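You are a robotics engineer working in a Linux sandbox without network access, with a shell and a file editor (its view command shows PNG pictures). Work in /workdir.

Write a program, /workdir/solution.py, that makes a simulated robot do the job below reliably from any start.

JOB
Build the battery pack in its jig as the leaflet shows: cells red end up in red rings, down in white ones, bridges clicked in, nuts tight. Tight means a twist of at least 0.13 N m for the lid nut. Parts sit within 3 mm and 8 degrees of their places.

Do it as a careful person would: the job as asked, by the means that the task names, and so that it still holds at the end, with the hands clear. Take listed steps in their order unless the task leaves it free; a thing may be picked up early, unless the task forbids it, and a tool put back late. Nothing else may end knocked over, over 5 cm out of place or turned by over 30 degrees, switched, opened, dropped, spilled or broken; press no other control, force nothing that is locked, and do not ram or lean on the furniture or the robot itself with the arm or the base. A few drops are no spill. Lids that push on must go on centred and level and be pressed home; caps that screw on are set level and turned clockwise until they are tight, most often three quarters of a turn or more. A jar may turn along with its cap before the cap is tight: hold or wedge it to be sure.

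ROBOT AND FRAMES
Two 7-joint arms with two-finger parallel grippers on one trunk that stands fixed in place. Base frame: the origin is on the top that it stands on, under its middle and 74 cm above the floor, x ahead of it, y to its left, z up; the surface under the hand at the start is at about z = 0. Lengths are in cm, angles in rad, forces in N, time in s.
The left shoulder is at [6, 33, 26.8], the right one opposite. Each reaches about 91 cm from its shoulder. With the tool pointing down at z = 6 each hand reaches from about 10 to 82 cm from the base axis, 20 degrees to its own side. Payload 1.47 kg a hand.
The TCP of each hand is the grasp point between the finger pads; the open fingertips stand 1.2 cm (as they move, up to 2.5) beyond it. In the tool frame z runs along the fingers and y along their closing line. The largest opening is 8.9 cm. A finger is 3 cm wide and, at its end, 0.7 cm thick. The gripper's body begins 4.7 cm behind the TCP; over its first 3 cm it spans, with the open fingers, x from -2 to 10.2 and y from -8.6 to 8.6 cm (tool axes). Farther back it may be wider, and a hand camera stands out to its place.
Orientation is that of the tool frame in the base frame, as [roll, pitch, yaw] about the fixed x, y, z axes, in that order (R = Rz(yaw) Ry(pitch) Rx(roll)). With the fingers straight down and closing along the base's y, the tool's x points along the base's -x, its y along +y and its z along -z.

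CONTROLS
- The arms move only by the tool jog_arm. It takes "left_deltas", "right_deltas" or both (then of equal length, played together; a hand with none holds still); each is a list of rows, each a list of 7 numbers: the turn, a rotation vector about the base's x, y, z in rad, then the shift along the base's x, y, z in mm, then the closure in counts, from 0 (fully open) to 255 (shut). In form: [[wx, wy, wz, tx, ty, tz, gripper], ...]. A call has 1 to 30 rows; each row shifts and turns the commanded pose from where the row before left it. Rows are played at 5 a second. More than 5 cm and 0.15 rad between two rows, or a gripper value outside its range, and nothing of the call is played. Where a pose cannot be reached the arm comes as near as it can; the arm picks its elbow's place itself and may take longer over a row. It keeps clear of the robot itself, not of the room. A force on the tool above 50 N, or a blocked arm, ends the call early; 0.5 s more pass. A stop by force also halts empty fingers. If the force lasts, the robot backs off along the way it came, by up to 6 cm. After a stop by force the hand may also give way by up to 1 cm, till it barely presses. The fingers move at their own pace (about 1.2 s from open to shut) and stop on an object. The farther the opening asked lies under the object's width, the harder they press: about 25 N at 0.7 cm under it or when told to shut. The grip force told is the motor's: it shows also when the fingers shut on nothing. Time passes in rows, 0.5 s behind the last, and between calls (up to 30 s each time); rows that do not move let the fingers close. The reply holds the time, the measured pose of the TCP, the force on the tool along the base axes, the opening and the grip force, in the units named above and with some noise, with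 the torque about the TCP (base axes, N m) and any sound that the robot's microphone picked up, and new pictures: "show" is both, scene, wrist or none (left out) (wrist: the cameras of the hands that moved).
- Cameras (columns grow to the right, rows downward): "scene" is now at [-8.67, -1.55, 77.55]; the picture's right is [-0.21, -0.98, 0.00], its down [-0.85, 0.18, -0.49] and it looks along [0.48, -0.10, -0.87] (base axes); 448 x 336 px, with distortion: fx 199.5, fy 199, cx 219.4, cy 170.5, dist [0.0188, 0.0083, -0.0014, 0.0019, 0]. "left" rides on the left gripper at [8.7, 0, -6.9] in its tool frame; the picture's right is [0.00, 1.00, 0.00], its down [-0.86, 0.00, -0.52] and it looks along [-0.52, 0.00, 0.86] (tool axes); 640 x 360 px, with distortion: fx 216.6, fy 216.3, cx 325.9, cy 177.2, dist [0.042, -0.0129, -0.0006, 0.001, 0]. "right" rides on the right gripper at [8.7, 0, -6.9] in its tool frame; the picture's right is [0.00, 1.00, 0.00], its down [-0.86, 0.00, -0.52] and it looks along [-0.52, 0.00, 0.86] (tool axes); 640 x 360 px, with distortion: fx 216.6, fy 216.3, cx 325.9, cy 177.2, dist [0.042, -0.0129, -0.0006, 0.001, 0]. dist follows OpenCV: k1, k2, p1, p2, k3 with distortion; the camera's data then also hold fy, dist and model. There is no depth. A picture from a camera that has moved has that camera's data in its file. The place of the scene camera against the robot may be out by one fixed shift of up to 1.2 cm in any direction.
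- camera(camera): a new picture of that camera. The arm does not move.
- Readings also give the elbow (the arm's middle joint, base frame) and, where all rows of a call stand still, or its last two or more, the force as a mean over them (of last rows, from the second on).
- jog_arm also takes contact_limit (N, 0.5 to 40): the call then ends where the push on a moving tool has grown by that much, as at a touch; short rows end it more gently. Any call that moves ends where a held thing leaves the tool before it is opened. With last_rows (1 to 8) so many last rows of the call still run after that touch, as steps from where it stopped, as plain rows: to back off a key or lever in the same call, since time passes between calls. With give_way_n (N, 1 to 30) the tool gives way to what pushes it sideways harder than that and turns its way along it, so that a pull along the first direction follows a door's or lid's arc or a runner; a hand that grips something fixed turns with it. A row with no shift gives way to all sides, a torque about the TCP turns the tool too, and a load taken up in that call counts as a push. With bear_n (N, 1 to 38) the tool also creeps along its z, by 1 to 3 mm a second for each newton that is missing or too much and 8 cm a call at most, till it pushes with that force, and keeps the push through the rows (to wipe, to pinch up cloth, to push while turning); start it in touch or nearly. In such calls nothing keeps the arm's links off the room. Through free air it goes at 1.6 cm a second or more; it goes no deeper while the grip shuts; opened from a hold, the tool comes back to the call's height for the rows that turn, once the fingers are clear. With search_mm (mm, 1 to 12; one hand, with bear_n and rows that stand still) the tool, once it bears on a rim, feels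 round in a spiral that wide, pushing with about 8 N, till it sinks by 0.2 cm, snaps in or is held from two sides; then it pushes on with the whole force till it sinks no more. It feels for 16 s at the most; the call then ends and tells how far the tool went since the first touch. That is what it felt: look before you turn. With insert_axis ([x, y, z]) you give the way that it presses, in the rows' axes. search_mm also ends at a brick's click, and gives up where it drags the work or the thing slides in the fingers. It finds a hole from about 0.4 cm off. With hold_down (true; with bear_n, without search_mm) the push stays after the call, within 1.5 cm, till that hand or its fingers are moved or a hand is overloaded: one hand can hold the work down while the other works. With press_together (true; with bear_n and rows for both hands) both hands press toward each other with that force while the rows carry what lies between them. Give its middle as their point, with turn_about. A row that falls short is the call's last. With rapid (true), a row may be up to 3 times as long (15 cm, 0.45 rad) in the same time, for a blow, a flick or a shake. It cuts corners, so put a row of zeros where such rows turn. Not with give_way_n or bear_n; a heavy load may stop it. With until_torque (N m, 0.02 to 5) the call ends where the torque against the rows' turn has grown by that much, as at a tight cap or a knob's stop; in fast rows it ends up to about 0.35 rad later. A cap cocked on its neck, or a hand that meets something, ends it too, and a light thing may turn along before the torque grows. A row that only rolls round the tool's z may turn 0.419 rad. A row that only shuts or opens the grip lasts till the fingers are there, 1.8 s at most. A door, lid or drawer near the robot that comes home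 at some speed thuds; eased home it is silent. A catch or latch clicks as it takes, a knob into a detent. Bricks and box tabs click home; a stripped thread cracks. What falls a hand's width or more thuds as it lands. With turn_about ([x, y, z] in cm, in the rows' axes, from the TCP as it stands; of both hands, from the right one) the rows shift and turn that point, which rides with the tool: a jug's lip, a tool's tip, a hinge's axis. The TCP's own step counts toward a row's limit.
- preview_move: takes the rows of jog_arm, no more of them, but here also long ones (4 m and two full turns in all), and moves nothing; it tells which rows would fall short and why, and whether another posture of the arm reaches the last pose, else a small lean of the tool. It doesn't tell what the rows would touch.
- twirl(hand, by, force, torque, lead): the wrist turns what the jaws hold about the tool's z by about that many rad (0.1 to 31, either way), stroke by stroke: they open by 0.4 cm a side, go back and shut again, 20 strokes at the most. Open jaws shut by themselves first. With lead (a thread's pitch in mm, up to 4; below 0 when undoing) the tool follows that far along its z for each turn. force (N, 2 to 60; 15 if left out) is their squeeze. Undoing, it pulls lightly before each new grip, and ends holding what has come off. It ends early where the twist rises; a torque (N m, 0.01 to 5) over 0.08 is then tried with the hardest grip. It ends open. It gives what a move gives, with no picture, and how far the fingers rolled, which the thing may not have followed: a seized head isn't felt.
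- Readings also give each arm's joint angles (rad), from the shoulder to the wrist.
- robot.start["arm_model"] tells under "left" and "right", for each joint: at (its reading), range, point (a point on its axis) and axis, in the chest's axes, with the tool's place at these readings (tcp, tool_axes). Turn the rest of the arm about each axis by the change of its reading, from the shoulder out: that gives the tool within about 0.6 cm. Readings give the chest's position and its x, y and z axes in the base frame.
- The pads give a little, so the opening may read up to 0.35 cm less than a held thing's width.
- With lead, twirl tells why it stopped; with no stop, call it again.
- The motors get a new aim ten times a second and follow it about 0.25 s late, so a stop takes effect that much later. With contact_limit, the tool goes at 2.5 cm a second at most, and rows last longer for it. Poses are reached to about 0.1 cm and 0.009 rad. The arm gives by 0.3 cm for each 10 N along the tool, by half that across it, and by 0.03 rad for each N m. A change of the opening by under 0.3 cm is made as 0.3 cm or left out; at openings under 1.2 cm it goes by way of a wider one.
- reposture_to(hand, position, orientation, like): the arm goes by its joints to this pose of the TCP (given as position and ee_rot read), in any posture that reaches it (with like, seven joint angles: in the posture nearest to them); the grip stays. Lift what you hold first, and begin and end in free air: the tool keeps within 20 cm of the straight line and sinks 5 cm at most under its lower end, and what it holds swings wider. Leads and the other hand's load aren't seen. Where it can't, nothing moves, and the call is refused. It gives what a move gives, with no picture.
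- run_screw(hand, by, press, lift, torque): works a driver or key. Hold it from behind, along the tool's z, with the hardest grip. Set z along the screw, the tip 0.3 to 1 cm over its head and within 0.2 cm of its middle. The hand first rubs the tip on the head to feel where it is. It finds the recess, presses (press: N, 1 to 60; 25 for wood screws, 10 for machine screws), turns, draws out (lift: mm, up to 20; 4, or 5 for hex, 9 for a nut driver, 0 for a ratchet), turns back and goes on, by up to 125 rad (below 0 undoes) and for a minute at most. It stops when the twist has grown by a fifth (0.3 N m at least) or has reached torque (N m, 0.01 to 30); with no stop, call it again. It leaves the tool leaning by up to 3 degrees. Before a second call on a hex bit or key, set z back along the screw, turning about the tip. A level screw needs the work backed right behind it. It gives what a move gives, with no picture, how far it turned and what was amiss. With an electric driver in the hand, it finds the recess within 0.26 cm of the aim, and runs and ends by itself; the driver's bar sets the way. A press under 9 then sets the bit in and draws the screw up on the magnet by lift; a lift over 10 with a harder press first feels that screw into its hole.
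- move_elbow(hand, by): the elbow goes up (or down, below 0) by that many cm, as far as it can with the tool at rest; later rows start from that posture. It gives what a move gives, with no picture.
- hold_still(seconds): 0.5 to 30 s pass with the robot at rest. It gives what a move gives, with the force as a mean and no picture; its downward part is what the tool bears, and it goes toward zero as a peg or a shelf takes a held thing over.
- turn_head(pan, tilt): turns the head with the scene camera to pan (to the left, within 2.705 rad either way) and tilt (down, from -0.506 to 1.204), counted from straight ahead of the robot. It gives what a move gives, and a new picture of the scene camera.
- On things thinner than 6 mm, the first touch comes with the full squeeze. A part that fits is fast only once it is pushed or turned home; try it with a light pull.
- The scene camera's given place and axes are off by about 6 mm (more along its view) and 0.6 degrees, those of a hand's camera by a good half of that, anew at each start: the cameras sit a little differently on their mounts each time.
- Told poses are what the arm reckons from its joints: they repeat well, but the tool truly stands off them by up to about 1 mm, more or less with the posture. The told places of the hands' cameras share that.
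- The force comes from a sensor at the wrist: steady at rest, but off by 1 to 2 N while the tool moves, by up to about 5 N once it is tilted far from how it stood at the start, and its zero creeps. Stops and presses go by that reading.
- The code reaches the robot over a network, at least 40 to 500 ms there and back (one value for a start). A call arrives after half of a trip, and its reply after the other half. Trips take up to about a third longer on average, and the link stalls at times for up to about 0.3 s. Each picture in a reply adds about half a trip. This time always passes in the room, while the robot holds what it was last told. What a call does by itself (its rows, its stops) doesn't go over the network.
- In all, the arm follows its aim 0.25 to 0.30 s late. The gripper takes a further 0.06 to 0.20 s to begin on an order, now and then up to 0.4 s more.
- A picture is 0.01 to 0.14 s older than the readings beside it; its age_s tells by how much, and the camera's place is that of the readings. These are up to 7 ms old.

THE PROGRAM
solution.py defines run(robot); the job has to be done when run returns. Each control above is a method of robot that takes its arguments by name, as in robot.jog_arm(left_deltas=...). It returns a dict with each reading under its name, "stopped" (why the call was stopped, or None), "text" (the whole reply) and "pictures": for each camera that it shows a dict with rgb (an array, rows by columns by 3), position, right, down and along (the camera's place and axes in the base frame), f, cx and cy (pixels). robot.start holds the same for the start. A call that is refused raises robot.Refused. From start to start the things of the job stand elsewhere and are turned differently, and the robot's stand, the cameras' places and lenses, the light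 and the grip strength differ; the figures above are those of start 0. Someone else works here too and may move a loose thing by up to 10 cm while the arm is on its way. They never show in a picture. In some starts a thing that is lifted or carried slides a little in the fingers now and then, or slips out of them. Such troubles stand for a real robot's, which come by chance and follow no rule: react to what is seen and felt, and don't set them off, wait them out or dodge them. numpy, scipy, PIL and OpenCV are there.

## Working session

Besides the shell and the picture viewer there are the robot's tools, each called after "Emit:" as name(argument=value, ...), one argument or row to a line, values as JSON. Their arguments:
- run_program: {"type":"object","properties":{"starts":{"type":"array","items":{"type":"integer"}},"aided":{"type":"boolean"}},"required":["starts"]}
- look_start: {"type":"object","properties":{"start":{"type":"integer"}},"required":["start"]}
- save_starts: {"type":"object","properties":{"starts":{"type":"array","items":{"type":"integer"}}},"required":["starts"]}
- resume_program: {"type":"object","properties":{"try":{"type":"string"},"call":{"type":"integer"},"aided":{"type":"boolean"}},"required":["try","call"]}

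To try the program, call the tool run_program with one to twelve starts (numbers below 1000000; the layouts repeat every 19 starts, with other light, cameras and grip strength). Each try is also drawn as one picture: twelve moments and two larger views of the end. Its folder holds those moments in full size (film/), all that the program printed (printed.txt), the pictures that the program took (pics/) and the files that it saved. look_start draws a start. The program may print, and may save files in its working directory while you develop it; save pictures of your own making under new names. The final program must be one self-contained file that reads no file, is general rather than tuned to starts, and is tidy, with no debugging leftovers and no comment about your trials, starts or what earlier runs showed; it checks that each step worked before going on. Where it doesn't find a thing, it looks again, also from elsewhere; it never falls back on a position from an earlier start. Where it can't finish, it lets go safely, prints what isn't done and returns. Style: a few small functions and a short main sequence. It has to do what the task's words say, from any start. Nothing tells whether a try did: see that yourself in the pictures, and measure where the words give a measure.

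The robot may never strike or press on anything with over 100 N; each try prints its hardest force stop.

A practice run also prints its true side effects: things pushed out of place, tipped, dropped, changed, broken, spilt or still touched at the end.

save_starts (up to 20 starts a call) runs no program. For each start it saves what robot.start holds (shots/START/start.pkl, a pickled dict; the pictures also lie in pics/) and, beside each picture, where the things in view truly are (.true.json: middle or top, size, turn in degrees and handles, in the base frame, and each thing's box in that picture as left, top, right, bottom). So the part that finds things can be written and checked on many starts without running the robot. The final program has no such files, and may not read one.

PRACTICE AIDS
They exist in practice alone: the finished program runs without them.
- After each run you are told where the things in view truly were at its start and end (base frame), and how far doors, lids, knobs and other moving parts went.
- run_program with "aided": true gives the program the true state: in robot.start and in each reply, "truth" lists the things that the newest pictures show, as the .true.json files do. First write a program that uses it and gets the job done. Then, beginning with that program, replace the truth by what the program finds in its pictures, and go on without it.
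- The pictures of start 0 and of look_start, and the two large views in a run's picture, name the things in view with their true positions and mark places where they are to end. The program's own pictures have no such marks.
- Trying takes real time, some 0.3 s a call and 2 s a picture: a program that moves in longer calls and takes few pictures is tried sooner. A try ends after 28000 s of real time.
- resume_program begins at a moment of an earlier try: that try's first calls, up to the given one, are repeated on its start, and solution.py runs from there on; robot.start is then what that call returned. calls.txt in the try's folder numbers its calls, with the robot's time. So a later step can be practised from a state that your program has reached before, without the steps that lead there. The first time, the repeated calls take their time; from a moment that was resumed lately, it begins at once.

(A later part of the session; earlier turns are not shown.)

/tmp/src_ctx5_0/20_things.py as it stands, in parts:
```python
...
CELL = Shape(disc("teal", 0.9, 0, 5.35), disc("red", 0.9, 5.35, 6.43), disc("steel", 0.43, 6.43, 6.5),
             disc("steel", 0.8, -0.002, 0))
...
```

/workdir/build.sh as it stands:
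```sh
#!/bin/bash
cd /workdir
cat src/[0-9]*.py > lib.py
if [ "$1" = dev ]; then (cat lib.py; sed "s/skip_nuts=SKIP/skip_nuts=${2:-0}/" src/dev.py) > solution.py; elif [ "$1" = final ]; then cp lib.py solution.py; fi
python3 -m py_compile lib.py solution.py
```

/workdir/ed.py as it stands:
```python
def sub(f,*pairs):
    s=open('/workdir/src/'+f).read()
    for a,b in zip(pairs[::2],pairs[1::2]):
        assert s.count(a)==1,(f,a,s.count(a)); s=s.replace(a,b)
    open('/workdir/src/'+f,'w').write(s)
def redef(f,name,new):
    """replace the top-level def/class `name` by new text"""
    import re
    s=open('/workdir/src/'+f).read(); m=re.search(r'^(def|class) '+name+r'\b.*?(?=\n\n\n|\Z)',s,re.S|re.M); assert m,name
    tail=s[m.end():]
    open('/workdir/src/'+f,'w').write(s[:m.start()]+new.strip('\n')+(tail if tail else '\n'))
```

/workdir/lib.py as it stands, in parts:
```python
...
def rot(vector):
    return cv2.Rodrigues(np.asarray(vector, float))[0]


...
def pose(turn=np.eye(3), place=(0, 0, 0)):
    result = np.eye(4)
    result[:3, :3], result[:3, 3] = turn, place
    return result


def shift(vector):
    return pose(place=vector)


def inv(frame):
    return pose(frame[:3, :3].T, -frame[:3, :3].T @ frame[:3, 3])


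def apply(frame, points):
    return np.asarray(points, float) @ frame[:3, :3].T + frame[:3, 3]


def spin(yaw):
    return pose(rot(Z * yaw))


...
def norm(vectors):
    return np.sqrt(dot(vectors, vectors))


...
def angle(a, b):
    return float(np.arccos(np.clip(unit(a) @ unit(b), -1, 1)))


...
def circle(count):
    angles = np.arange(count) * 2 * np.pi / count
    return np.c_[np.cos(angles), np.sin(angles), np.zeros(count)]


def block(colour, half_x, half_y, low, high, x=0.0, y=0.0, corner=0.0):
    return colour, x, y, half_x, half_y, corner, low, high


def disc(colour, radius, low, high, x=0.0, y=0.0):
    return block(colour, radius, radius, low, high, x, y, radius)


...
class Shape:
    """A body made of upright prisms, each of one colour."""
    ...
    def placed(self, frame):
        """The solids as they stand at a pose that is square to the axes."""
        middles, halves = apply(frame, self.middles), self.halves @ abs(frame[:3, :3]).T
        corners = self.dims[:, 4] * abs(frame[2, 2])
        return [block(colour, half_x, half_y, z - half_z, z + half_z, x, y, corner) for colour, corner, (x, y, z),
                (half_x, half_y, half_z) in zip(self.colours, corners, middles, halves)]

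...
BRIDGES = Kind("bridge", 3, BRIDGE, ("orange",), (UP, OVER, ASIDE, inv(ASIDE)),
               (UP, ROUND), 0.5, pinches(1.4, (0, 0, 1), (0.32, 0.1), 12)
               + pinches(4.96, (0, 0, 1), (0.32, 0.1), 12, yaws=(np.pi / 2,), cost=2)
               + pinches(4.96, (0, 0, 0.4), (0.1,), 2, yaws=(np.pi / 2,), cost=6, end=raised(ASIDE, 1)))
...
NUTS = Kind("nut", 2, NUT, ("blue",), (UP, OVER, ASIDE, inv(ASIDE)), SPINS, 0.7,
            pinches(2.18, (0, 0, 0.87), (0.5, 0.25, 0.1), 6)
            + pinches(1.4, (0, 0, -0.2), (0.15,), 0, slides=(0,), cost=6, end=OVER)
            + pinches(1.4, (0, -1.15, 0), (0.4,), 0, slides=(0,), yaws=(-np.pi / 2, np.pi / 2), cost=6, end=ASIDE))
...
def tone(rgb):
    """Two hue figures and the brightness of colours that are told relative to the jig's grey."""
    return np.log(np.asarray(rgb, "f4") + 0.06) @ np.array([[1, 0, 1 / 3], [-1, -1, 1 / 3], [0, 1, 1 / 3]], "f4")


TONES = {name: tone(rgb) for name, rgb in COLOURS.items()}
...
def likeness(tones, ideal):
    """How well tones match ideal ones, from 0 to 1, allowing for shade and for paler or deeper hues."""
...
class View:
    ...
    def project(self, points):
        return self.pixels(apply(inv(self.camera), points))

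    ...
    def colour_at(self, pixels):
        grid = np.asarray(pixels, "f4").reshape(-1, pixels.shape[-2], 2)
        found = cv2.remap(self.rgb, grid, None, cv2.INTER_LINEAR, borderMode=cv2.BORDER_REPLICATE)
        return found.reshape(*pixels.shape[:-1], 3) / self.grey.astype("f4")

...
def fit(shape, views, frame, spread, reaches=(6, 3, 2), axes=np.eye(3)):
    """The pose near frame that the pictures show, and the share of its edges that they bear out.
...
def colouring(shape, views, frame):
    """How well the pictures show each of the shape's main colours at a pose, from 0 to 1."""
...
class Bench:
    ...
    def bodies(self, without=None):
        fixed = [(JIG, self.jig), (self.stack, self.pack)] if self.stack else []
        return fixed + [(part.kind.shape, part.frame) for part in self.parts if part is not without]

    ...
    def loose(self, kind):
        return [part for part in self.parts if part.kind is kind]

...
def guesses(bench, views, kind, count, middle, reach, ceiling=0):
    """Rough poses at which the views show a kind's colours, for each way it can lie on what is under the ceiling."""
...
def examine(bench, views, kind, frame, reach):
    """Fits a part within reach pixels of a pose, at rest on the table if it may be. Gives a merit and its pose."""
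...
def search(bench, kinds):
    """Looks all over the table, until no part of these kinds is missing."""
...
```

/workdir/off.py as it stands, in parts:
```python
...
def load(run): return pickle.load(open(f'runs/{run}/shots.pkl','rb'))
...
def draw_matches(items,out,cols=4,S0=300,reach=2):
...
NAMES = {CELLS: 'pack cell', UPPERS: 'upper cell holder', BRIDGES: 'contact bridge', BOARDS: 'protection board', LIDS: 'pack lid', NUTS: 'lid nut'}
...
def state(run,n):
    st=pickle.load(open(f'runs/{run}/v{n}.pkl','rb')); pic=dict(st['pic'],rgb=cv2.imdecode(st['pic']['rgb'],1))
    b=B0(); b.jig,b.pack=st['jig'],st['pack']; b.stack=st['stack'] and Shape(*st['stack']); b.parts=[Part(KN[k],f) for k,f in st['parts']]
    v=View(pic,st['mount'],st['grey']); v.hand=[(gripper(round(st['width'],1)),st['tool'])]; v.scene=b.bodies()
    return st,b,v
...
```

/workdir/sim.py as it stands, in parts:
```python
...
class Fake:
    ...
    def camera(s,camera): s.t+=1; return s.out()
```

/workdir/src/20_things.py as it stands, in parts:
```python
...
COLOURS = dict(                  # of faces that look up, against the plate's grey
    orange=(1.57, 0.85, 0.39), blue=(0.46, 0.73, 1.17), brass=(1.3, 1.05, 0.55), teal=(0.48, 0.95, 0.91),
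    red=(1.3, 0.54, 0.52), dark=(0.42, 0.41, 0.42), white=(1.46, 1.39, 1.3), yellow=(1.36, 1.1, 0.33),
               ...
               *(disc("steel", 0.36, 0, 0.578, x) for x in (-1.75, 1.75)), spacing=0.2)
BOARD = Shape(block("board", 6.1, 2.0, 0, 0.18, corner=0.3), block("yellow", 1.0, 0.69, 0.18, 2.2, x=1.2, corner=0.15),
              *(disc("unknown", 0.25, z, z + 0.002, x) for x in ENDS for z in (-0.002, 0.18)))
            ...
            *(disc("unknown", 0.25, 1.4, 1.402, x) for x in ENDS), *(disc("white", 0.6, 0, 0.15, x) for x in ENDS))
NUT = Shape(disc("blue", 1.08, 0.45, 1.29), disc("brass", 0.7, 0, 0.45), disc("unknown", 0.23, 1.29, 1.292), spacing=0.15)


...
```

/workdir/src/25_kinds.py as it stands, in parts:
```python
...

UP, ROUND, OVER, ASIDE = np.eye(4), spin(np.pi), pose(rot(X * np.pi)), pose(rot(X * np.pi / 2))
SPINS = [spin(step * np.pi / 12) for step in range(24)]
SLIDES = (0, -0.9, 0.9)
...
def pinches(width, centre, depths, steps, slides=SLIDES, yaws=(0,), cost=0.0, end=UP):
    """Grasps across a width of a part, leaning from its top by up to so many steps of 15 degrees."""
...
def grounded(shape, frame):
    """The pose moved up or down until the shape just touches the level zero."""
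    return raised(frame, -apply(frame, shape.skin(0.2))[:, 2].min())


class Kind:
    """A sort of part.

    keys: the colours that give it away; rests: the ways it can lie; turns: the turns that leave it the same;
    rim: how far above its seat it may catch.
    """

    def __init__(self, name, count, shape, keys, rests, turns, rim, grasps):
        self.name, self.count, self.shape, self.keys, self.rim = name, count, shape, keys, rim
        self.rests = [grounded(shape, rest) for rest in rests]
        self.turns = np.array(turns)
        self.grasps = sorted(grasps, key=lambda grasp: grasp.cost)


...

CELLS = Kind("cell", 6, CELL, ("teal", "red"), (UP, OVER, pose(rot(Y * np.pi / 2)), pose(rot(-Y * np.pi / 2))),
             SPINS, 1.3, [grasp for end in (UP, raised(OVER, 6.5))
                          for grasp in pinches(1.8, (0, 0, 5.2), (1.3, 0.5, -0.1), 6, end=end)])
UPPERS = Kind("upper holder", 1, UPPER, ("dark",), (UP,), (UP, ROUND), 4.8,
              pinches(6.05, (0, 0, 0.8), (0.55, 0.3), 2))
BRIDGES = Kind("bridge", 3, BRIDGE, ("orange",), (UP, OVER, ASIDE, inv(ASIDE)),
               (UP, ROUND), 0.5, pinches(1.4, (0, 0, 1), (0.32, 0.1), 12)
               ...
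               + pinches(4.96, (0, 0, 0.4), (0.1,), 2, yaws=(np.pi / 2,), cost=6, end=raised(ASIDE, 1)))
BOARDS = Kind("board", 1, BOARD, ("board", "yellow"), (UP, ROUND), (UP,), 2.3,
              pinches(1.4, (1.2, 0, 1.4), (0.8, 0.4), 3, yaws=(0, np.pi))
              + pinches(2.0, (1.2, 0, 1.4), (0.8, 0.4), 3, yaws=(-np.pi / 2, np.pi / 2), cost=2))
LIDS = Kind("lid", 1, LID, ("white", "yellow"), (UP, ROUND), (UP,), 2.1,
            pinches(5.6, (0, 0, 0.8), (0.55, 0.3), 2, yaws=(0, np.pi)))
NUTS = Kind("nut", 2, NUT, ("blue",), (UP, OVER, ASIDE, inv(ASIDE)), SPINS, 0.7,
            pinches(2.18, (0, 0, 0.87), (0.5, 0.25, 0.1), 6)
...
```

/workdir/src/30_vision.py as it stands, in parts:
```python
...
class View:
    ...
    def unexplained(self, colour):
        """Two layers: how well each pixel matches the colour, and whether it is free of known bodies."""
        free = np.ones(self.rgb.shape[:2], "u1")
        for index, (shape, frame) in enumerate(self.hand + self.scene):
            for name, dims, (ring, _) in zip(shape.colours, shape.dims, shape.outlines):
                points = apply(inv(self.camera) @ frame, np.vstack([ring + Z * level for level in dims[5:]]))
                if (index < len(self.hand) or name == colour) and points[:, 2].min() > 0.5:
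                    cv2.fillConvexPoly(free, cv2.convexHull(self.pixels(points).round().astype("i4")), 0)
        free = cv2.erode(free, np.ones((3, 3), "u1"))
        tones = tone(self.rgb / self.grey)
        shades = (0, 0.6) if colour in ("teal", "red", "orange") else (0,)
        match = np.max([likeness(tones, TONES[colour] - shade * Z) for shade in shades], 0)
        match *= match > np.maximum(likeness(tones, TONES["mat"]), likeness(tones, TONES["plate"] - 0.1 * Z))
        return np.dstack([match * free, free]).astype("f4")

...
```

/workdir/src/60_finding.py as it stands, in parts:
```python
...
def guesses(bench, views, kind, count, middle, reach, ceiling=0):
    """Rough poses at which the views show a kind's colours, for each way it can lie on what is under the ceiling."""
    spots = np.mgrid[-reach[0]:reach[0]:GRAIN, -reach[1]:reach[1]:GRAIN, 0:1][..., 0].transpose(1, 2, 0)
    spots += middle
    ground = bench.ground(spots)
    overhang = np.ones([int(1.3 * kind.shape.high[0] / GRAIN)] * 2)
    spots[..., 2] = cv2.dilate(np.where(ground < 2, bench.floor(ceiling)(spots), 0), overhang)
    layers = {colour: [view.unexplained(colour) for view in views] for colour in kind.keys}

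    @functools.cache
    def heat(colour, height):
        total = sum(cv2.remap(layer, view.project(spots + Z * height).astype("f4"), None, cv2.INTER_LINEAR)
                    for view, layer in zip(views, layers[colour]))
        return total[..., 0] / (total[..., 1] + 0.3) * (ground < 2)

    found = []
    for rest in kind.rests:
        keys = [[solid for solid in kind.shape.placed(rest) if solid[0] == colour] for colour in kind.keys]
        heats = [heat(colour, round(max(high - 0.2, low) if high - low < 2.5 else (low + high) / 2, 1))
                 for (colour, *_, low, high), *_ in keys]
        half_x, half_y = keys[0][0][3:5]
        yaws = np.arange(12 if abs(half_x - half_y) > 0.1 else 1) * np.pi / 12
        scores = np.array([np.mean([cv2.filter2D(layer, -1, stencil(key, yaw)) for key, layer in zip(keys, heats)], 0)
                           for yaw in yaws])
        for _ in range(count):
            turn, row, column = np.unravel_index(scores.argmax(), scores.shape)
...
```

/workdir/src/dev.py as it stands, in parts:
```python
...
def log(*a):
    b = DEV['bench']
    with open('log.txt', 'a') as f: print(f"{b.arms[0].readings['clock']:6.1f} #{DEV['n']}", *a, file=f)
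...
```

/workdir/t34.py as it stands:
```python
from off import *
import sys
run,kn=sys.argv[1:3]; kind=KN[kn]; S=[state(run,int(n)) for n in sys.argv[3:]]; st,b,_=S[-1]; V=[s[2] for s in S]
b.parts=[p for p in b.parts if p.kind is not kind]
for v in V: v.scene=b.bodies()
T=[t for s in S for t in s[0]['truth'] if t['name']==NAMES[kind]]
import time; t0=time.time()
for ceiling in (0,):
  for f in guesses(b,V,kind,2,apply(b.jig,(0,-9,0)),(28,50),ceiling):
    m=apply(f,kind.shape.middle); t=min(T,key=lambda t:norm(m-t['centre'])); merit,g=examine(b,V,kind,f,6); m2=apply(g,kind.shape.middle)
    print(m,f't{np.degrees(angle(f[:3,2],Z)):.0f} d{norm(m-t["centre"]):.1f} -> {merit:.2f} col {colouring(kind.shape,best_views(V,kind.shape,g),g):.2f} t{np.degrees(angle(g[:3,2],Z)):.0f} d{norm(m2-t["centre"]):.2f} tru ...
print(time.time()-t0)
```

View /workdir/v/a.png

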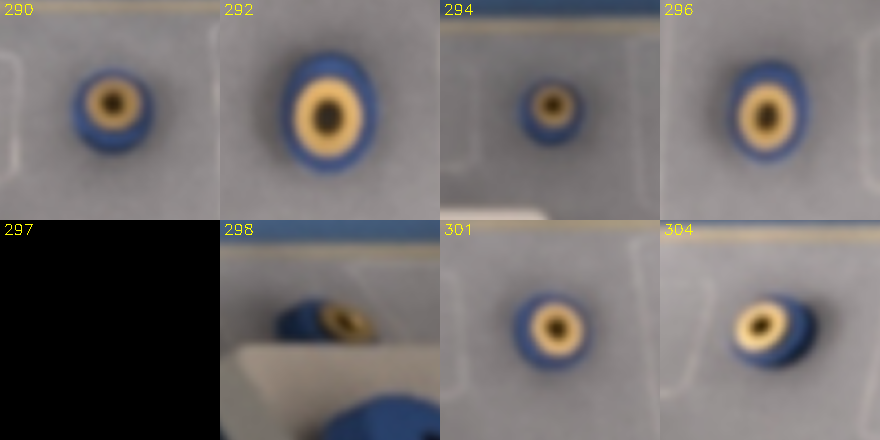

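```bash
cd /workdir && cp -r src src_019 && cat > /tmp/e.py <<'EOF'
from ed import *
sub('25_kinds.py',
'''    keys: the colours that give it away; rests: the ways it can lie; turns: the turns that leave it the same;
    rim: how far above its seat it may catch.
    """

    def __init__(self, name, count, shape, keys, rests, turns, rim, grasps):
        self.name, self.count, self.shape, self.keys, self.rim = name, count, shape, keys, rim
        self.rests = [grounded(shape, rest) for rest in rests]
''','''    rests: the ways it can lie, each with the colours that then give it away; turns: the turns that leave it the same;
    rim: how far above its seat it may catch.
    """

    def __init__(self, name, count, shape, rests, turns, rim, grasps):
        self.name, self.count, self.shape, self.rim = name, count, shape, rim
        self.rests = [grounded(shape, rest) for rest, *_ in rests]
        self.keys = [colours for _, *colours in rests]
''',
'''CELLS = Kind("cell", 6, CELL, ("teal", "red"), (UP, OVER, pose(rot(Y * np.pi / 2)), pose(rot(-Y * np.pi / 2))),
''','''CELLS = Kind("cell", 6, CELL, [(rest, "teal", "red") for rest in (UP, OVER, FLAT, inv(FLAT))],
''',
'''UP, ROUND, OVER, ASIDE = np.eye(4), spin(np.pi), pose(rot(X * np.pi)), pose(rot(X * np.pi / 2))
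''','''UP, ROUND, OVER, ASIDE, FLAT = (pose(rot(turn * np.pi)) for turn in (0 * Z, Z, X, X / 2, Y / 2))
''',
'''UPPER, ("dark",), (UP,), (UP, ROUND)''','''UPPER, [(UP, "dark")], (UP, ROUND)''',
'''BRIDGE, ("orange",), (UP, OVER, ASIDE, inv(ASIDE)),''','''BRIDGE, [(rest, "orange") for rest in (UP, OVER, ASIDE, inv(ASIDE))],''',
'''BOARD, ("board", "yellow"), (UP, ROUND), (UP,)''','''BOARD, [(rest, "board", "yellow") for rest in (UP, ROUND)], (UP,)''',
'''LID, ("white", "yellow"), (UP, ROUND), (UP,)''','''LID, [(rest, "white", "yellow") for rest in (UP, ROUND)], (UP,)''',
'''NUT, ("blue",), (UP, OVER, ASIDE, inv(ASIDE)), SPINS, 0.7,''','''NUT, [(UP, "blue"), (OVER, "brass"), (ASIDE, "blue"), (inv(ASIDE), "blue")], SPINS, 0.7,''',
'''pinches(2.0, (1.2, 0, 1.4)''','''pinches(2.2, (1.2, 0, 1.4)''')
sub('20_things.py','block("yellow", 1.0, 0.69, 0.18, 2.2, x=1.2, corner=0.15)','block("yellow", 1.08, 0.69, 0.18, 2.2, x=1.2, corner=0.15)',
'brass=(1.3, 1.05, 0.55)','brass=(1.3, 1.06, 0.62)',
'''NUT = Shape(disc("blue", 1.08, 0.45, 1.29), disc("brass", 0.7, 0, 0.45), disc("unknown", 0.23, 1.29, 1.292), spacing=0.15)''',
'''NUT = Shape(disc("blue", 1.08, 0.45, 1.29), disc("brass", 0.7, 0, 0.45),
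            disc("unknown", 0.23, 1.29, 1.292), disc("unknown", 0.3, -0.002, 0), spacing=0.15)''')
sub('30_vision.py','("teal", "red", "orange") else','("teal", "red", "orange", "brass") else')
sub('60_finding.py','''for view in views] for colour in kind.keys}''','''for view in views] for colour in set(sum(kind.keys, []))}''',
'''    for rest in kind.rests:
        keys = [[solid for solid in kind.shape.placed(rest) if solid[0] == colour] for colour in kind.keys]''',
'''    for rest, colours in zip(kind.rests, kind.keys):
        keys = [[solid for solid in kind.shape.placed(rest) if solid[0] == colour] for colour in colours]''')
EOF
PYTHONPATH=. python3 /tmp/e.py && ./build.sh && export OMP_NUM_THREADS=1 && python3 t34.py 019_start99 nut 290 292 294 296; python3 t34.py 019_start99 nut 301 304 306;  python3 t34.py 019_start99 nut 294
```

```text
[ 41.207 -10.669   0.645] t0 d10.2 -> 0.21 col 0.97 t13 d10.26 true t180
[43.207 -8.169  0.645] t0 d9.4 -> 0.14 col 1.00 t0 d9.89 true t180
[36.707 -1.669  1.445] t180 d0.1 -> 0.58 col 0.70 t180 d0.09 true t180
[28.207  7.831  1.445] t180 d10.6 -> 0.00 col 0.00 t180 d10.56 true t0
[40.352 -9.419  1.875] t90 d8.7 -> 0.04 col 0.28 t90 d8.82 true t180
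[42.529 -8.61   1.075] t90 d9.2 -> 0.00 col 0.01 t90 d9.33 true t180
[40.812 -9.419  1.075] t90 d8.9 -> 0.00 col 0.01 t90 d9.51 true t180
[42.75  -8.375  1.075] t90 d9.2 -> 0.00 col 0.01 t90 d8.62 true t180
2.420313835144043
[ 38.957 -31.419   0.645] t0 d29.9 -> 0.13 col 1.00 t0 d29.31 true t180
[ 40.707 -31.669   0.645] t0 d30.4 -> 0.12 col 1.00 t0 d29.77 true t180
[36.457 -1.669  1.445] t180 d0.2 -> 0.44 col 0.62 t180 d0.08 true t180
[28.207 15.831  1.445] t180 d11.4 -> 0.00 col 0.05 t180 d11.45 true t0
[ 40.457 -31.814   1.075] t90 d30.5 -> 0.00 col 0.01 t90 d30.24 true t180
[ 40.374 -32.296   1.075] t90 d30.9 -> 0.00 col 0.01 t98 d33.09 true t180
[ 40.5   -31.963   1.075] t90 d30.6 -> 0.12 col 0.94 t49 d33.16 true t180
[ 43.957 -32.524   1.075] t90 d31.8 -> 0.00 col 0.00 t87 d34.06 true t180
2.170088291168213
[ 41.707 -14.169   0.645] t0 d13.6 -> 0.22 col 0.96 t0 d13.47 true t180
[ 47.207 -34.669   0.645] t0 d34.7 -> 0.00 col 0.04 t35 d36.54 true t180
[29.207  7.581  1.445] t180 d10.6 -> 0.00 col 0.00 t180 d10.65 true t0
[36.707 -1.669  1.445] t180 d0.1 -> 0.31 col 0.48 t180 d0.08 true t180
[42.08  -7.336  1.075] t90 d7.9 -> 0.00 col 0.01 t90 d7.70 true t180
[ 40.352 -10.169   1.875] t90 d9.4 -> 0.03 col 0.21 t90 d9.70 true t180
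[42.584 -7.252  1.075] t90 d8.2 -> 0.00 col 0.00 t90 d7.71 true t180
[ 40.812 -10.169   1.075] t90 d9.6 -> 0.00 col 0.01 t90 d9.67 true t180
1.4130074977874756
```

```bash
cd /workdir && cat > t36.py <<'EOF'
from off import *
import sys
items=[]
for n in (290,292,294,296,301,304,306):
    st,b,v=state('019_start99',n); kind=NUTS
    f=shift((36.6,-1.6,0.8))@kind.rests[1]
    f,s=fit(kind.shape,[v],f,(0.6,0.6,0,0,0,0),(6,4,2,2))
    out=[]
    for r,z in ((0.15,0),(0.5,0),(0.9,0.45)):
        c=np.median(v.colour_at(v.project(apply(f,circle(24)*r+Z*z))),0); out.append(c)
    print(n,f'{s:.2f} {colouring(kind.shape,[v],f):.2f}',*out, likeness(tone(out[1]),TONES['brass']).round(2), likeness(tone(out[2]),TONES['blue']).round(2))
    items.append((v,kind.shape,f,n))
draw_matches(items,'v/a.png',4,240)
EOF
OMP_NUM_THREADS=1 python3 t36.py
```

```text
290 0.79 0.62 [0.454 0.336 0.158] [0.96  0.798 0.551] [0.429 0.519 0.699] 0.55 0.24
292 0.93 0.78 [0.425 0.341 0.216] [1.428 1.182 0.733] [0.489 0.585 0.831] 0.9 0.35
294 0.66 0.48 [0.538 0.4   0.175] [0.831 0.707 0.556] [0.493 0.528 0.65 ] 0.22 0.09
296 0.80 0.65 [0.553 0.411 0.21 ] [1.294 1.084 0.721] [0.582 0.612 0.807] 0.82 0.14
301 0.73 0.60 [0.637 0.48  0.196] [1.318 1.108 0.779] [0.588 0.615 0.79 ] 0.66 0.12
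304 0.69 0.64 [0.735 0.574 0.27 ] [1.382 1.202 0.891] [0.632 0.668 0.801] 0.45 0.11
306 0.00 0.00 [1.499 1.445 1.351] [1.497 1.442 1.352] [1.494 1.439 1.348] 0.03 0.0
```

View /workdir/v/a.png

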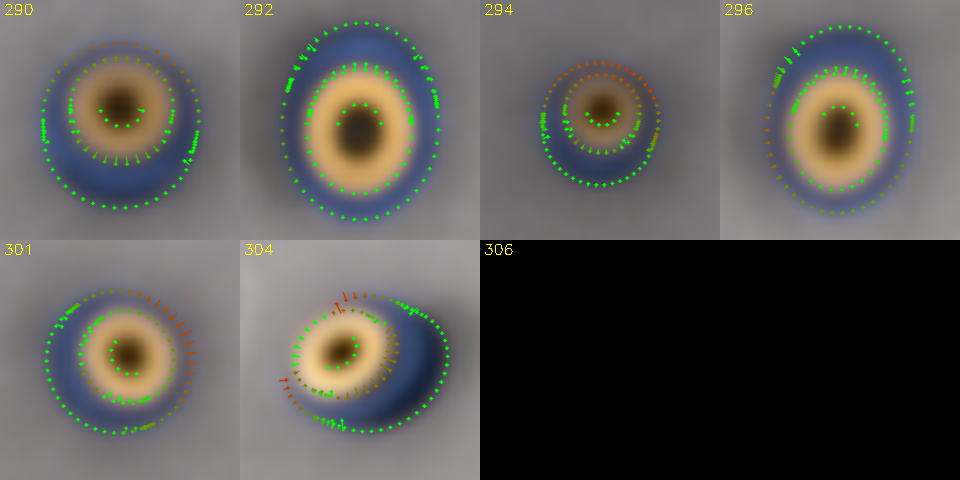

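```bash
cd /workdir && cat > /tmp/e.py <<'EOF'
from ed import *
sub('20_things.py','''NUT = Shape(disc("blue", 1.08, 0.45, 1.29), disc("brass", 0.7, 0, 0.45),''','''NUT = Shape(disc("blue", 1.08, 0.45, 1.29), disc("unknown", 1.08, 0.448, 0.45), disc("brass", 0.7, 0, 0.448),''')
EOF
PYTHONPATH=. python3 /tmp/e.py && ./build.sh && export OMP_NUM_THREADS=1 && python3 t36.py | cut -c1-14
cat > t37.py <<'EOF'
"""index of close looks: run, call, kind, true tilt -> looks.pkl"""
from off import *
import glob,re,os
out=[]
for d in sorted(glob.glob('runs/01[589]_*')+glob.glob('runs/0[2-9]*')):
    if not os.path.exists(d+'/log.txt'): continue
    for l in open(d+'/log.txt'):
        m=re.search(r'#(\d+) refresh \w+ .*?\] \[.*?\] ([a-z ]+) \[(.*?)\] t(\d+) y\S+ err \[(.*?)\] t(\d+)',l)
        if m and os.path.exists(f'{d}/v{m[1]}.pkl'):
            p=np.array(m[3].split(),float)-np.array(m[5].split(),float); out.append((d[5:],int(m[1]),m[2],int(m[4]),int(m[6]),p))
pickle.dump(out,open('looks.pkl','wb'))
c=collections.Counter((o[2],round(o[4]/15)*15) for o in out); print(sorted(c.items()))
print([(o[0],o[1],o[3],o[4]) for o in out if o[2]=='bridge' and o[4]>30])
EOF
python3 t37.py
```

```text
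290 0.69 0.73 
292 0.74 0.72 
294 0.65 0.62 
296 0.73 0.61 
301 0.71 0.67 
304 0.74 0.73 
306 0.00 0.00 
[(('board', 0), 49), (('board', 15), 4), (('bridge', 0), 105), (('bridge', 15), 9), (('bridge', 45), 7), (('bridge', 90), 27), (('bridge', 150), 3), (('bridge', 180), 12), (('cell', 0), 86), (('cell', 15), 3), (('cell', 90), 5), (('cell', 180), 87), (('lid', 0), 26), (('nut', 0), 88), (('nut', 30), 3), (('nut', 45), 3), (('nut', 90), 1), (('upper holder', 0), 32), (('upper holder', 15), 1), (('upper holder', 150), 2), (('upper holder', 165), 1)]
[('015_start61', 141, 17, 41), ('015_start61', 143, 26, 41), ('015_start61', 145, 16, 41), ('015_start61', 147, 13, 41), ('015_start73', 134, 75, 90), ('015_start73', 136, 76, 90), ('015_start74', 120, 180, 180), ('015_start75', 133, 90, 90), ('015_start75', 136, 75, 90), ('015_start75', 139, 90, 90), ('015_start75', 142, 90, 90), ('018_start80', 153, 38, 41), ('018_start80', 154, 36, 41), ('019_start1008', 207, 175, 180), ('019_start1008', 208, 180, 180), ('019_start1012', 196, 83, 90), ('019_start1013', 172, 90, 90), ('019_start1013', 173, 90, 90), ('019_start1013', 200, 90, 90), ('019_start1020', 261, 174, 154), ('019_start1020', 264, 163, 154), ('019_start1020', 265, 163, 154), ('019_start1020', 280, 180, 180), ('019_start1021', 175, 90, 90), ('019_start1021', 192, 4, 180), ('019_start1021', 233, 180, 180), ('019_start1021', 260, 85, 90), ('019_start1021', 261, 90, 90), ('019_start1021', 270, 90, 90), ('019_start1021', 288, 3, 180), ('019_start1021', 312, 0, 180), ('019_start1021', 344, 180, 180), ('019_start1021', 345, 180, 180), ('019_start1021', 383, 180, 180), ('019_start92', 141, 81, 90), ('019_start92', 142, 90, 90), ('019_start93', 124, 180, 180), ('019_start93', 141, 90, 90), ('019_start94', 144, 105, 90), ('019_start94',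 145, 90, 90), ('019_start94', 146, 62, 90), ('019_start94', 148, 92, 90), ('019_start94', 150, 90, 90), ('019_start99', 110, 15, 41), ('019_start99', 154, 74, 90), ('019_start99', 155, 77, 90), ('019_start99', 170, 67, 90), ('019_start99', 174, 73, 90), ('019_start99', 189, 90, 90)]
```

```bash
cd /workdir && cat > /tmp/e.py <<'EOF'
from ed import *
sub('20_things.py','''NUT = Shape(disc("blue", 1.08, 0.45, 1.29), disc("unknown", 1.08, 0.448, 0.45), disc("brass", 0.7, 0, 0.448),''','''NUT = Shape(disc("blue", 1.08, 0.45, 1.29), disc("brass", 0.7, 0, 0.45),''')
EOF
PYTHONPATH=. python3 /tmp/e.py && ./build.sh && cat > t38.py <<'EOF'
from off import *
L=[o for o in pickle.load(open('looks.pkl','rb')) if o[2]=='bridge' and o[4]>30]
seen=[];ims=[]
for run,n,kn,tf,tt,p in L:
    if any(r==run and norm(q-p)<.3 and k>=2 for r,q,k in [(r,q,sum(norm(q2-q)<.3 for r2,q2 in seen if r2==r)) for r,q in seen]): continue
    seen.append((run,p)); st,b,v=state(run,n); c=v.project(p[None])[0]; d=norm(v.camera[:3,3]-p); h=2.7*216/d*1.25; S=90/h
    im=cv2.warpAffine(np.clip(v.rgb[:,:,::-1],0,255).astype('u1'),np.array([[-S,0,90+S*c[0]],[0,-S,75+S*c[1]]]),(180,150),flags=cv2.INTER_CUBIC); cv2.putText(im,f"{run[9:]}:{n} t{tt} f{tf}",(2,12),0,.42,(0,255,255),1); ims.append(im)
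while len(ims)%7: ims.append(np.zeros_like(ims[0]))
cv2.imwrite('v/a.png',np.vstack([np.hstack(ims[i:i+7]) for i in range(0,len(ims),7)]))
EOF
python3 t38.py
```

```text
(no output)
```

View /workdir/v/a.png

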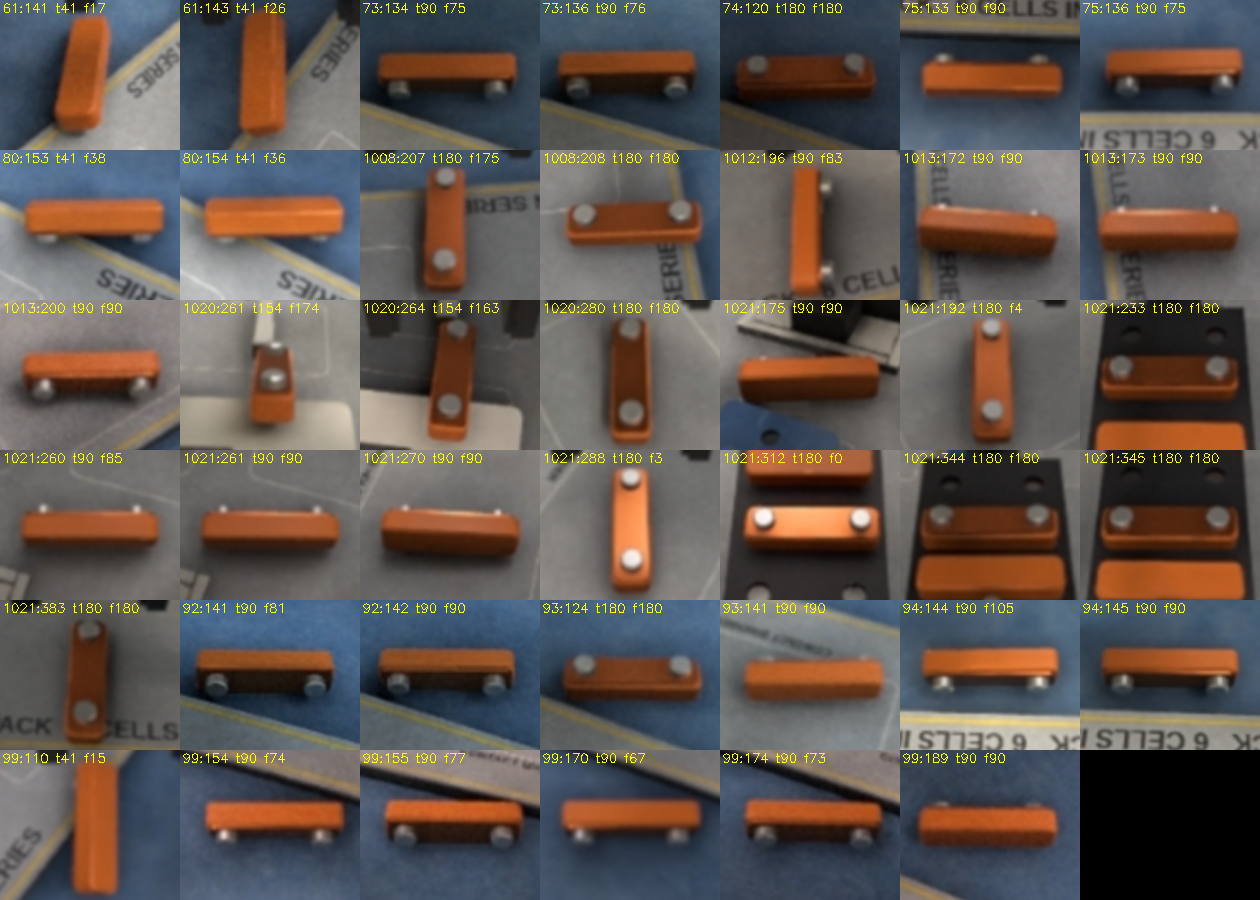

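```bash
cd /workdir && cat > t39.py <<'EOF'
from off import *
import lib,sys
mode=sys.argv[1]
if mode!='rust':
    S=Shape(block("orange", 2.48, 0.7, 0.58, 1.4, corner=0.2), *([block(mode, 2.48, 0.7, 0.578, 0.58, corner=0.2)] if mode!='none' else []),*(disc("steel", 0.36, 0, 0.578, x) for x in (-1.75, 1.75)), spacing=0.2)
    BRIDGES.shape=S
L=[o for o in pickle.load(open('looks.pkl','rb')) if o[2]=='bridge']
L=[o for o in L if o[4]>30]+[o for o in L if o[4]<=30][::4]
away={'75:133','1013:172','1013:173','1021:175','1021:260','1021:261','1021:270','93:141','99:189'}
bad=0; M=[]
for run,n,kn,tf,tt,p in L:
    st,b,v=state(run,n); kind=BRIDGES; part=min(b.loose(kind),key=lambda q:norm(q.middle-p)); b.parts.remove(part); v.scene=b.bodies()
    if n==141 and '61' in run: print([t for t in st['truth'] if t['name']==NAMES[kind]][0])
    R=[]
    for s in guesses(b,[v],kind,1,p*[1,1,0],(5,5),p[2]):
        m,f=examine(b,[v],kind,s,8); t=np.degrees(angle(f[:3,2],Z)); toward=f[:2,2]@(p-v.camera[:3,3])[:2]>0
        name=f'{run[9:]}:{n}'; ok=abs(t-tt)<32 and (abs(tt-90)>30 or toward==(name not in away) or name=='1012:196')
        R.append((m,ok,t,colouring(kind.shape,[v],f),norm(apply(f,kind.shape.middle)-p)))
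    good=max([r for r in R if r[1]],default=(0,0,0,0,0)); wrong=max([r for r in R if not r[1]],default=(0,0,0,0,0)); bad+=wrong[0]>=good[0]; M.append(good[0]-wrong[0])
    if good[0]-wrong[0]<0.12 or abs(good[2]-tt)>12 or good[4]>.3: print(name,'t',tt,f'good {good[0]:.2f} t{good[2]:.0f} c{good[3]:.2f} d{good[4]:.2f} | wrong {wrong[0]:.2f} t{wrong[2]:.0f} c{wrong[3]:.2f}')
print(mode,'bad',bad,'of',len(L),'margins',np.percentile(M,[5,25,50]))
EOF
export OMP_NUM_THREADS=1; (python3 t39.py rust > /tmp/a.txt &  python3 t39.py none > /tmp/b.txt; wait); cat /tmp/a.txt /tmp/b.txt
```

```text
{'name': 'contact bridge', 'centre': [16.0, -4.0, 1.2], 'size': [1.4, 5.0, 1.4], 'yaw': -137.0, 'tilt': 41, 'foot_top_z': [-0.3, 2.7]}
61:141 t 41 good 0.47 t17 c0.82 d0.35 | wrong 0.41 t90 c0.84
61:143 t 41 good 0.76 t26 c0.91 d0.23 | wrong 0.47 t90 c0.92
61:145 t 41 good 0.63 t69 c0.93 d0.14 | wrong 0.44 t163 c0.89
61:147 t 41 good 0.80 t55 c0.96 d0.19 | wrong 0.37 t164 c0.85
73:134 t 90 good 0.43 t90 c0.70 d0.35 | wrong 0.34 t90 c0.70
73:136 t 90 good 0.71 t79 c0.90 d0.38 | wrong 0.38 t90 c0.65
74:120 t 180 good 0.45 t180 c0.76 d0.22 | wrong 0.46 t7 c0.58
75:136 t 90 good 0.50 t76 c0.78 d0.16 | wrong 0.32 t90 c0.60
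75:139 t 90 good 0.62 t81 c0.95 d0.51 | wrong 0.56 t90 c0.88
80:154 t 41 good 0.74 t26 c0.92 d0.35 | wrong 0.70 t83 c0.93
1013:172 t 90 good 0.72 t90 c0.89 d0.17 | wrong 0.68 t90 c0.94
1013:173 t 90 good 0.00 t0 c0.00 d0.00 | wrong 0.70 t90 c0.98
1013:200 t 90 good 0.58 t90 c0.89 d0.09 | wrong 0.52 t90 c0.82
1020:264 t 154 good 0.65 t163 c0.90 d0.41 | wrong 0.25 t24 c0.33
1020:265 t 154 good 0.71 t163 c0.93 d0.32 | wrong 0.21 t24 c0.28
1021:175 t 90 good 0.65 t90 c0.81 d0.09 | wrong 0.59 t90 c0.90
1021:260 t 90 good 0.77 t107 c0.99 d0.25 | wrong 0.59 t90 c0.95
1021:261 t 90 good 0.72 t90 c0.92 d0.01 | wrong 0.68 t90 c0.97
1021:270 t 90 good 0.77 t90 c0.90 d0.07 | wrong 0.68 t90 c0.96
1021:312 t 180 good 0.43 t180 c0.65 d0.15 | wrong 0.36 t90 c0.76
92:141 t 90 good 0.69 t83 c0.89 d0.46 | wrong 0.38 t90 c0.62
93:124 t 180 good 0.53 t180 c0.81 d0.08 | wrong 0.42 t10 c0.58
93:141 t 90 good 0.68 t90 c0.97 d0.12 | wrong 0.82 t61 c0.98
94:144 t 90 good 0.51 t90 c0.77 d0.08 | wrong 0.68 t105 c0.89
94:145 t 90 good 0.52 t90 c0.75 d0.06 | wrong 0.40 t90 c0.66
94:146 t 90 good 0.58 t76 c0.81 d0.08 | wrong 0.36 t90 c0.62
94:148 t 90 good 0.53 t87 c0.79 d0.64 | wrong 0.79 t92 c0.97
94:150 t 90 good 0.52 t90 c0.74 d0.07 | wrong 0.41 t90 c0.65
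99:110 t 41 good 0.71 t19 c0.95 d0.30 | wrong 0.67 t74 c0.97
99:154 t 90 good 0.58 t76 c0.82 d0.17 | wrong 0.80 t104 c0.97
99:155 t 90 good 0.73 t77 c0.91 d0.29 | wrong 0.32 t90 c0.63
99:170 t 90 good 0.72 t68 c0.93 d0.25 | wrong 0.76 t104 c0.94
99:174 t 90 good 0.74 t74 c0.91 d0.19 | wrong 0.36 t90 c0.66
59:164 t 0 good 0.68 t0 c0.77 d0.18 | wrong 0.62 t104 c0.90
1013:147 t 0 good 0.75 t0 c0.90 d0.06 | wrong 0.68 t90 c0.96
1018:166 t 0 good 0.66 t0 c0.76 d0.15 | wrong 0.65 t76 c0.88
rust bad 7 of 78 margins [-0.141  0.089  0.206]
{'name': 'contact bridge', 'centre': [16.0, -4.0, 1.2], 'size': [1.4, 5.0, 1.4], 'yaw': -137.0, 'tilt': 41, 'foot_top_z': [-0.3, 2.7]}
61:141 t 41 good 0.47 t17 c0.82 d0.35 | wrong 0.42 t163 c0.77
61:143 t 41 good 0.75 t26 c0.91 d0.23 | wrong 0.51 t162 c0.91
61:145 t 41 good 0.63 t69 c0.93 d0.14 | wrong 0.56 t163 c0.88
61:147 t 41 good 0.80 t55 c0.96 d0.19 | wrong 0.66 t146 c0.96
73:134 t 90 good 0.45 t90 c0.73 d0.19 | wrong 0.34 t90 c0.70
74:120 t 180 good 0.48 t180 c0.65 d0.22 | wrong 0.46 t8 c0.58
75:133 t 90 good 0.65 t90 c0.93 d0.10 | wrong 0.63 t90 c0.93
75:136 t 90 good 0.40 t90 c0.65 d0.14 | wrong 0.32 t90 c0.60
75:139 t 90 good 0.57 t90 c0.86 d0.54 | wrong 0.56 t90 c0.88
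75:142 t 90 good 0.42 t90 c0.64 d0.15 | wrong 0.35 t30 c0.54
80:154 t 41 good 0.74 t26 c0.92 d0.35 | wrong 0.70 t83 c0.93
1008:208 t 180 good 0.37 t180 c0.50 d0.24 | wrong 0.29 t90 c0.57
1013:173 t 90 good 0.00 t0 c0.00 d0.00 | wrong 0.68 t90 c0.96
1013:200 t 90 good 0.62 t90 c0.89 d0.11 | wrong 0.52 t90 c0.82
1020:261 t 154 good 0.14 t163 c0.33 d0.60 | wrong 0.21 t27 c0.46
1020:264 t 154 good 0.20 t173 c0.29 d0.35 | wrong 0.25 t24 c0.33
1020:265 t 154 good 0.13 t173 c0.21 d0.50 | wrong 0.21 t24 c0.28
1020:280 t 180 good 0.12 t180 c0.16 d0.08 | wrong 0.09 t0 c0.15
1021:175 t 90 good 0.65 t90 c0.81 d0.09 | wrong 0.53 t90 c0.84
1021:233 t 180 good 0.30 t180 c0.38 d0.09 | wrong 0.23 t0 c0.31
1021:260 t 90 good 0.76 t107 c0.99 d0.25 | wrong 0.63 t90 c0.97
1021:261 t 90 good 0.72 t90 c0.92 d0.01 | wrong 0.64 t90 c0.93
1021:344 t 180 good 0.28 t180 c0.38 d0.05 | wrong 0.27 t90 c0.43
1021:345 t 180 good 0.33 t180 c0.40 d0.06 | wrong 0.26 t0 c0.35
1021:383 t 180 good 0.12 t180 c0.17 d0.10 | wrong 0.08 t0 c0.14
92:141 t 90 good 0.18 t108 c0.48 d0.44 | wrong 0.38 t90 c0.62
92:142 t 90 good 0.57 t90 c0.74 d0.15 | wrong 0.45 t90 c0.67
93:141 t 90 good 0.68 t90 c0.97 d0.12 | wrong 0.72 t20 c0.91
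94:144 t 90 good 0.73 t75 c0.87 d0.22 | wrong 0.69 t105 c0.89
94:145 t 90 good 0.48 t90 c0.69 d0.06 | wrong 0.40 t90 c0.66
94:146 t 90 good 0.42 t90 c0.66 d0.04 | wrong 0.36 t90 c0.62
94:148 t 90 good 0.73 t87 c0.97 d0.48 | wrong 0.79 t92 c0.97
94:150 t 90 good 0.49 t90 c0.69 d0.08 | wrong 0.41 t90 c0.65
99:110 t 41 good 0.71 t19 c0.95 d0.30 | wrong 0.67 t74 c0.97
99:154 t 90 good 0.81 t75 c0.97 d0.18 | wrong 0.80 t104 c0.96
99:155 t 90 good 0.41 t90 c0.70 d0.18 | wrong 0.32 t90 c0.63
99:170 t 90 good 0.78 t75 c0.92 d0.14 | wrong 0.76 t104 c0.94
99:174 t 90 good 0.47 t90 c0.73 d0.15 | wrong 0.36 t90 c0.66
59:164 t 0 good 0.68 t0 c0.77 d0.18 | wrong 0.62 t104 c0.89
69:159 t 0 good 0.55 t0 c0.64 d0.13 | wrong 0.46 t180 c0.73
74:106 t 0 good 0.74 t0 c0.93 d0.10 | wrong 0.63 t180 c0.98
1013:147 t 0 good 0.75 t0 c0.90 d0.06 | wrong 0.68 t90 c0.96
1018:166 t 0 good 0.66 t0 c0.76 d0.15 | wrong 0.65 t76 c0.88
99:137 t 0 good 0.71 t0 c0.94 d0.24 | wrong 0.60 t180 c0.97
none bad 7 of 78 margins [-0.054  0.05   0.112]
```

```bash
cd /workdir && cat > t40.py <<'EOF'
"""bridge instances: all views with the same true pose -> inst.pkl"""
from off import *
import glob,re
L=[o for o in pickle.load(open('looks.pkl','rb')) if o[2]=='bridge']
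L=[o for o in L if o[4]>30]+[o for o in L if o[4]<=30][::4]
cache={}; out=[]
for run,n,kn,tf,tt,p in L:
    if run not in cache:
        cache[run]={}
        for f in glob.glob(f'runs/{run}/v*.pkl'):
            st=pickle.load(open(f,'rb')); cache[run][int(re.search(r'v(\d+)\.',f)[1])]=([t for t in st['truth'] or [] if t['name']=='contact bridge'],st['stack'] is not None)
    me=min(cache[run][n][0],key=lambda t:norm(p-t['centre']))
    same=sorted(m for m,(T,ok) in cache[run].items() if ok and m<n and m>5 and any(norm(np.array(t['centre'])-me['centre'])<.15 and abs(t['tilt']-me['tilt'])<3 and abs((t['yaw']-me['yaw']+180)%360-180)<3 for t in T))
    closes=[o[1] for o in pickle.load(open('looks.pkl','rb')) if o[0]==run]
    out.append((run,n,tt,np.array(me['centre']),[m for m in same if m not in closes]))
    if tt>30: print(run,n,tt,out[-1][-1][-8:],len(out[-1][-1]))
pickle.dump(out,open('inst.pkl','wb'))
EOF
python3 t40.py | head -60; grep -h "new bridge" runs/019_start1021/log.txt runs/019_start99/log.txt runs/019_start94/log.txt runs/019_start1013/log.txt
```

```text
015_start61 141 41 [80, 87, 93, 97, 104, 110, 135, 140] 11
015_start61 143 41 [80, 87, 93, 97, 104, 110, 135, 140] 11
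015_start61 145 41 [80, 87, 93, 97, 104, 110, 135, 140] 11
015_start61 147 41 [80, 87, 93, 97, 104, 110, 135, 140] 11
015_start73 134 90 [90, 96, 102, 106, 112, 119, 127, 133] 21
015_start73 136 90 [90, 96, 102, 106, 112, 119, 127, 133] 21
015_start74 120 180 [74, 81, 87, 91, 99, 105, 112, 118] 22
015_start75 133 90 [83, 90, 97, 103, 105, 107, 125, 130] 26
015_start75 136 90 [83, 90, 97, 103, 105, 107, 125, 130] 26
015_start75 139 90 [83, 90, 97, 103, 105, 107, 125, 130] 26
015_start75 142 90 [83, 90, 97, 103, 105, 107, 125, 130] 26
018_start80 153 41 [87, 95, 101, 106, 114, 121, 142, 152] 12
018_start80 154 41 [87, 95, 101, 106, 114, 121, 142, 152] 12
019_start1008 207 180 [200, 202, 204, 206] 4
019_start1008 208 180 [200, 202, 204, 206] 4
019_start1012 196 90 [147, 154, 177, 185, 188, 190, 192, 194] 9
019_start1013 172 90 [140, 142, 144, 146, 162, 171] 6
019_start1013 173 90 [140, 142, 144, 146, 162, 171] 6
019_start1013 200 90 [193, 195, 197, 199] 4
019_start1020 261 154 [242, 244, 246, 248, 251, 253, 255, 257] 8
019_start1020 264 154 [242, 244, 246, 248, 251, 253, 255, 257] 8
019_start1020 265 154 [242, 244, 246, 248, 251, 253, 255, 257] 8
019_start1020 280 180 [] 0
019_start1021 175 90 [138, 144, 150, 163, 165, 167, 169, 172] 11
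019_start1021 192 180 [] 0
019_start1021 233 180 [216, 219, 222, 224, 226, 227, 228, 229] 11
019_start1021 260 90 [251, 253, 254, 256] 4
019_start1021 261 90 [251, 253, 254, 256] 4
019_start1021 270 90 [] 0
019_start1021 288 180 [] 0
019_start1021 312 180 [304, 306, 307, 309] 4
019_start1021 344 180 [330, 332, 334, 336, 337, 339, 341, 343] 8
019_start1021 345 180 [330, 332, 334, 336, 337, 339, 341, 343] 8
019_start1021 383 180 [336, 337, 339, 341, 343, 352, 375, 382] 41
019_start92 141 90 [87, 94, 100, 106, 114, 126, 134, 140] 22
019_start92 142 90 [87, 94, 100, 106, 114, 126, 134, 140] 22
019_start93 124 180 [79, 84, 89, 94, 102, 109, 116, 122] 22
019_start93 141 90 [134, 136, 138, 140] 4
019_start94 144 90 [108, 114, 116, 117, 119, 121, 137, 143] 26
019_start94 145 90 [108, 114, 116, 117, 119, 121, 137, 143] 26
019_start94 146 90 [108, 114, 116, 117, 119, 121, 137, 143] 26
019_start94 148 90 [108, 114, 116, 117, 119, 121, 137, 143] 26
019_start94 150 90 [108, 114, 116, 117, 119, 121, 137, 143] 26
019_start99 110 41 [69, 74, 80, 85, 91, 96, 103, 109] 8
019_start99 154 90 [119, 121, 123, 125, 144, 153] 6
019_start99 155 90 [119, 121, 123, 125, 144, 153] 6
019_start99 170 90 [161, 163, 165, 167] 4
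019_start99 174 90 [161, 163, 165, 167] 4
019_start99 189 90 [181, 184, 186, 188] 4
  52.4 #15    new bridge [ 28.34 -24.59   1.5 ] t0 y80.9
  52.4 #15    new bridge [26.83 -4.31  1.5 ] t0 y114.8
  52.4 #15    new bridge [ 27.25 -19.7    1.5 ] t0 y1.2
 422.6 #138    new bridge [ 34.44 -13.59   1.36] t100 y23.1
 536.8 #172    new bridge [24.49 -4.54  1.5 ] t180 y2.9
 749.5 #229    new bridge [33.68 -4.54  8.8 ] t180 y0.6
 851.8 #256    new bridge [38.83  4.22  1.5 ] t90 y15.9
1027.2 #309    new bridge [33.8  -4.72  8.29] t5 y0.7
1154.0 #343    new bridge [33.6  -2.18  9.07] t7 y-0.4
  45.7 #12    new bridge [ 15.7  -19.35   1.18] t18 y34.2
  45.7 #12    new bridge [19.53  2.98  1.5 ] t0 y87.5
  45.7 #12    new bridge [15.87 -4.03  1.17] t17 y123.2
 364.1 #125    new bridge [14.51 -8.09  0.7 ] t90 y107.6
 495.9 #167    new bridge [14.17 -5.88  0.7 ] t90 y111.5
 582.9 #188    new bridge [13.29 -3.57  0.7 ] t90 y113.2
  46.3 #12    new bridge [ 21.81 -23.95   0.95] t14 y24.0
  46.3 #12    new bridge [19.82 -0.5   0.55] t68 y93.6
  46.3 #12    new bridge [ 14.6  -13.82   0.7 ] t0 y59.9
 366.6 #121    new bridge [ 21.68 -23.75   1.17] t14 y23.8
  47.5 #13    new bridge [ 23.89 -15.5    1.5 ] t0 y90.5
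  47.5 #13    new bridge [24.3  -9.59  1.5 ] t0 y162.5
  47.5 #13    new bridge [ 15.33 -19.16   0.7 ] t0 y161.6
 438.7 #146    new bridge [ 24.09 -15.23   1.51] t96 y172.0
 609.8 #199    new bridge [42.54  5.64  1.5 ] t90 y57.4
```

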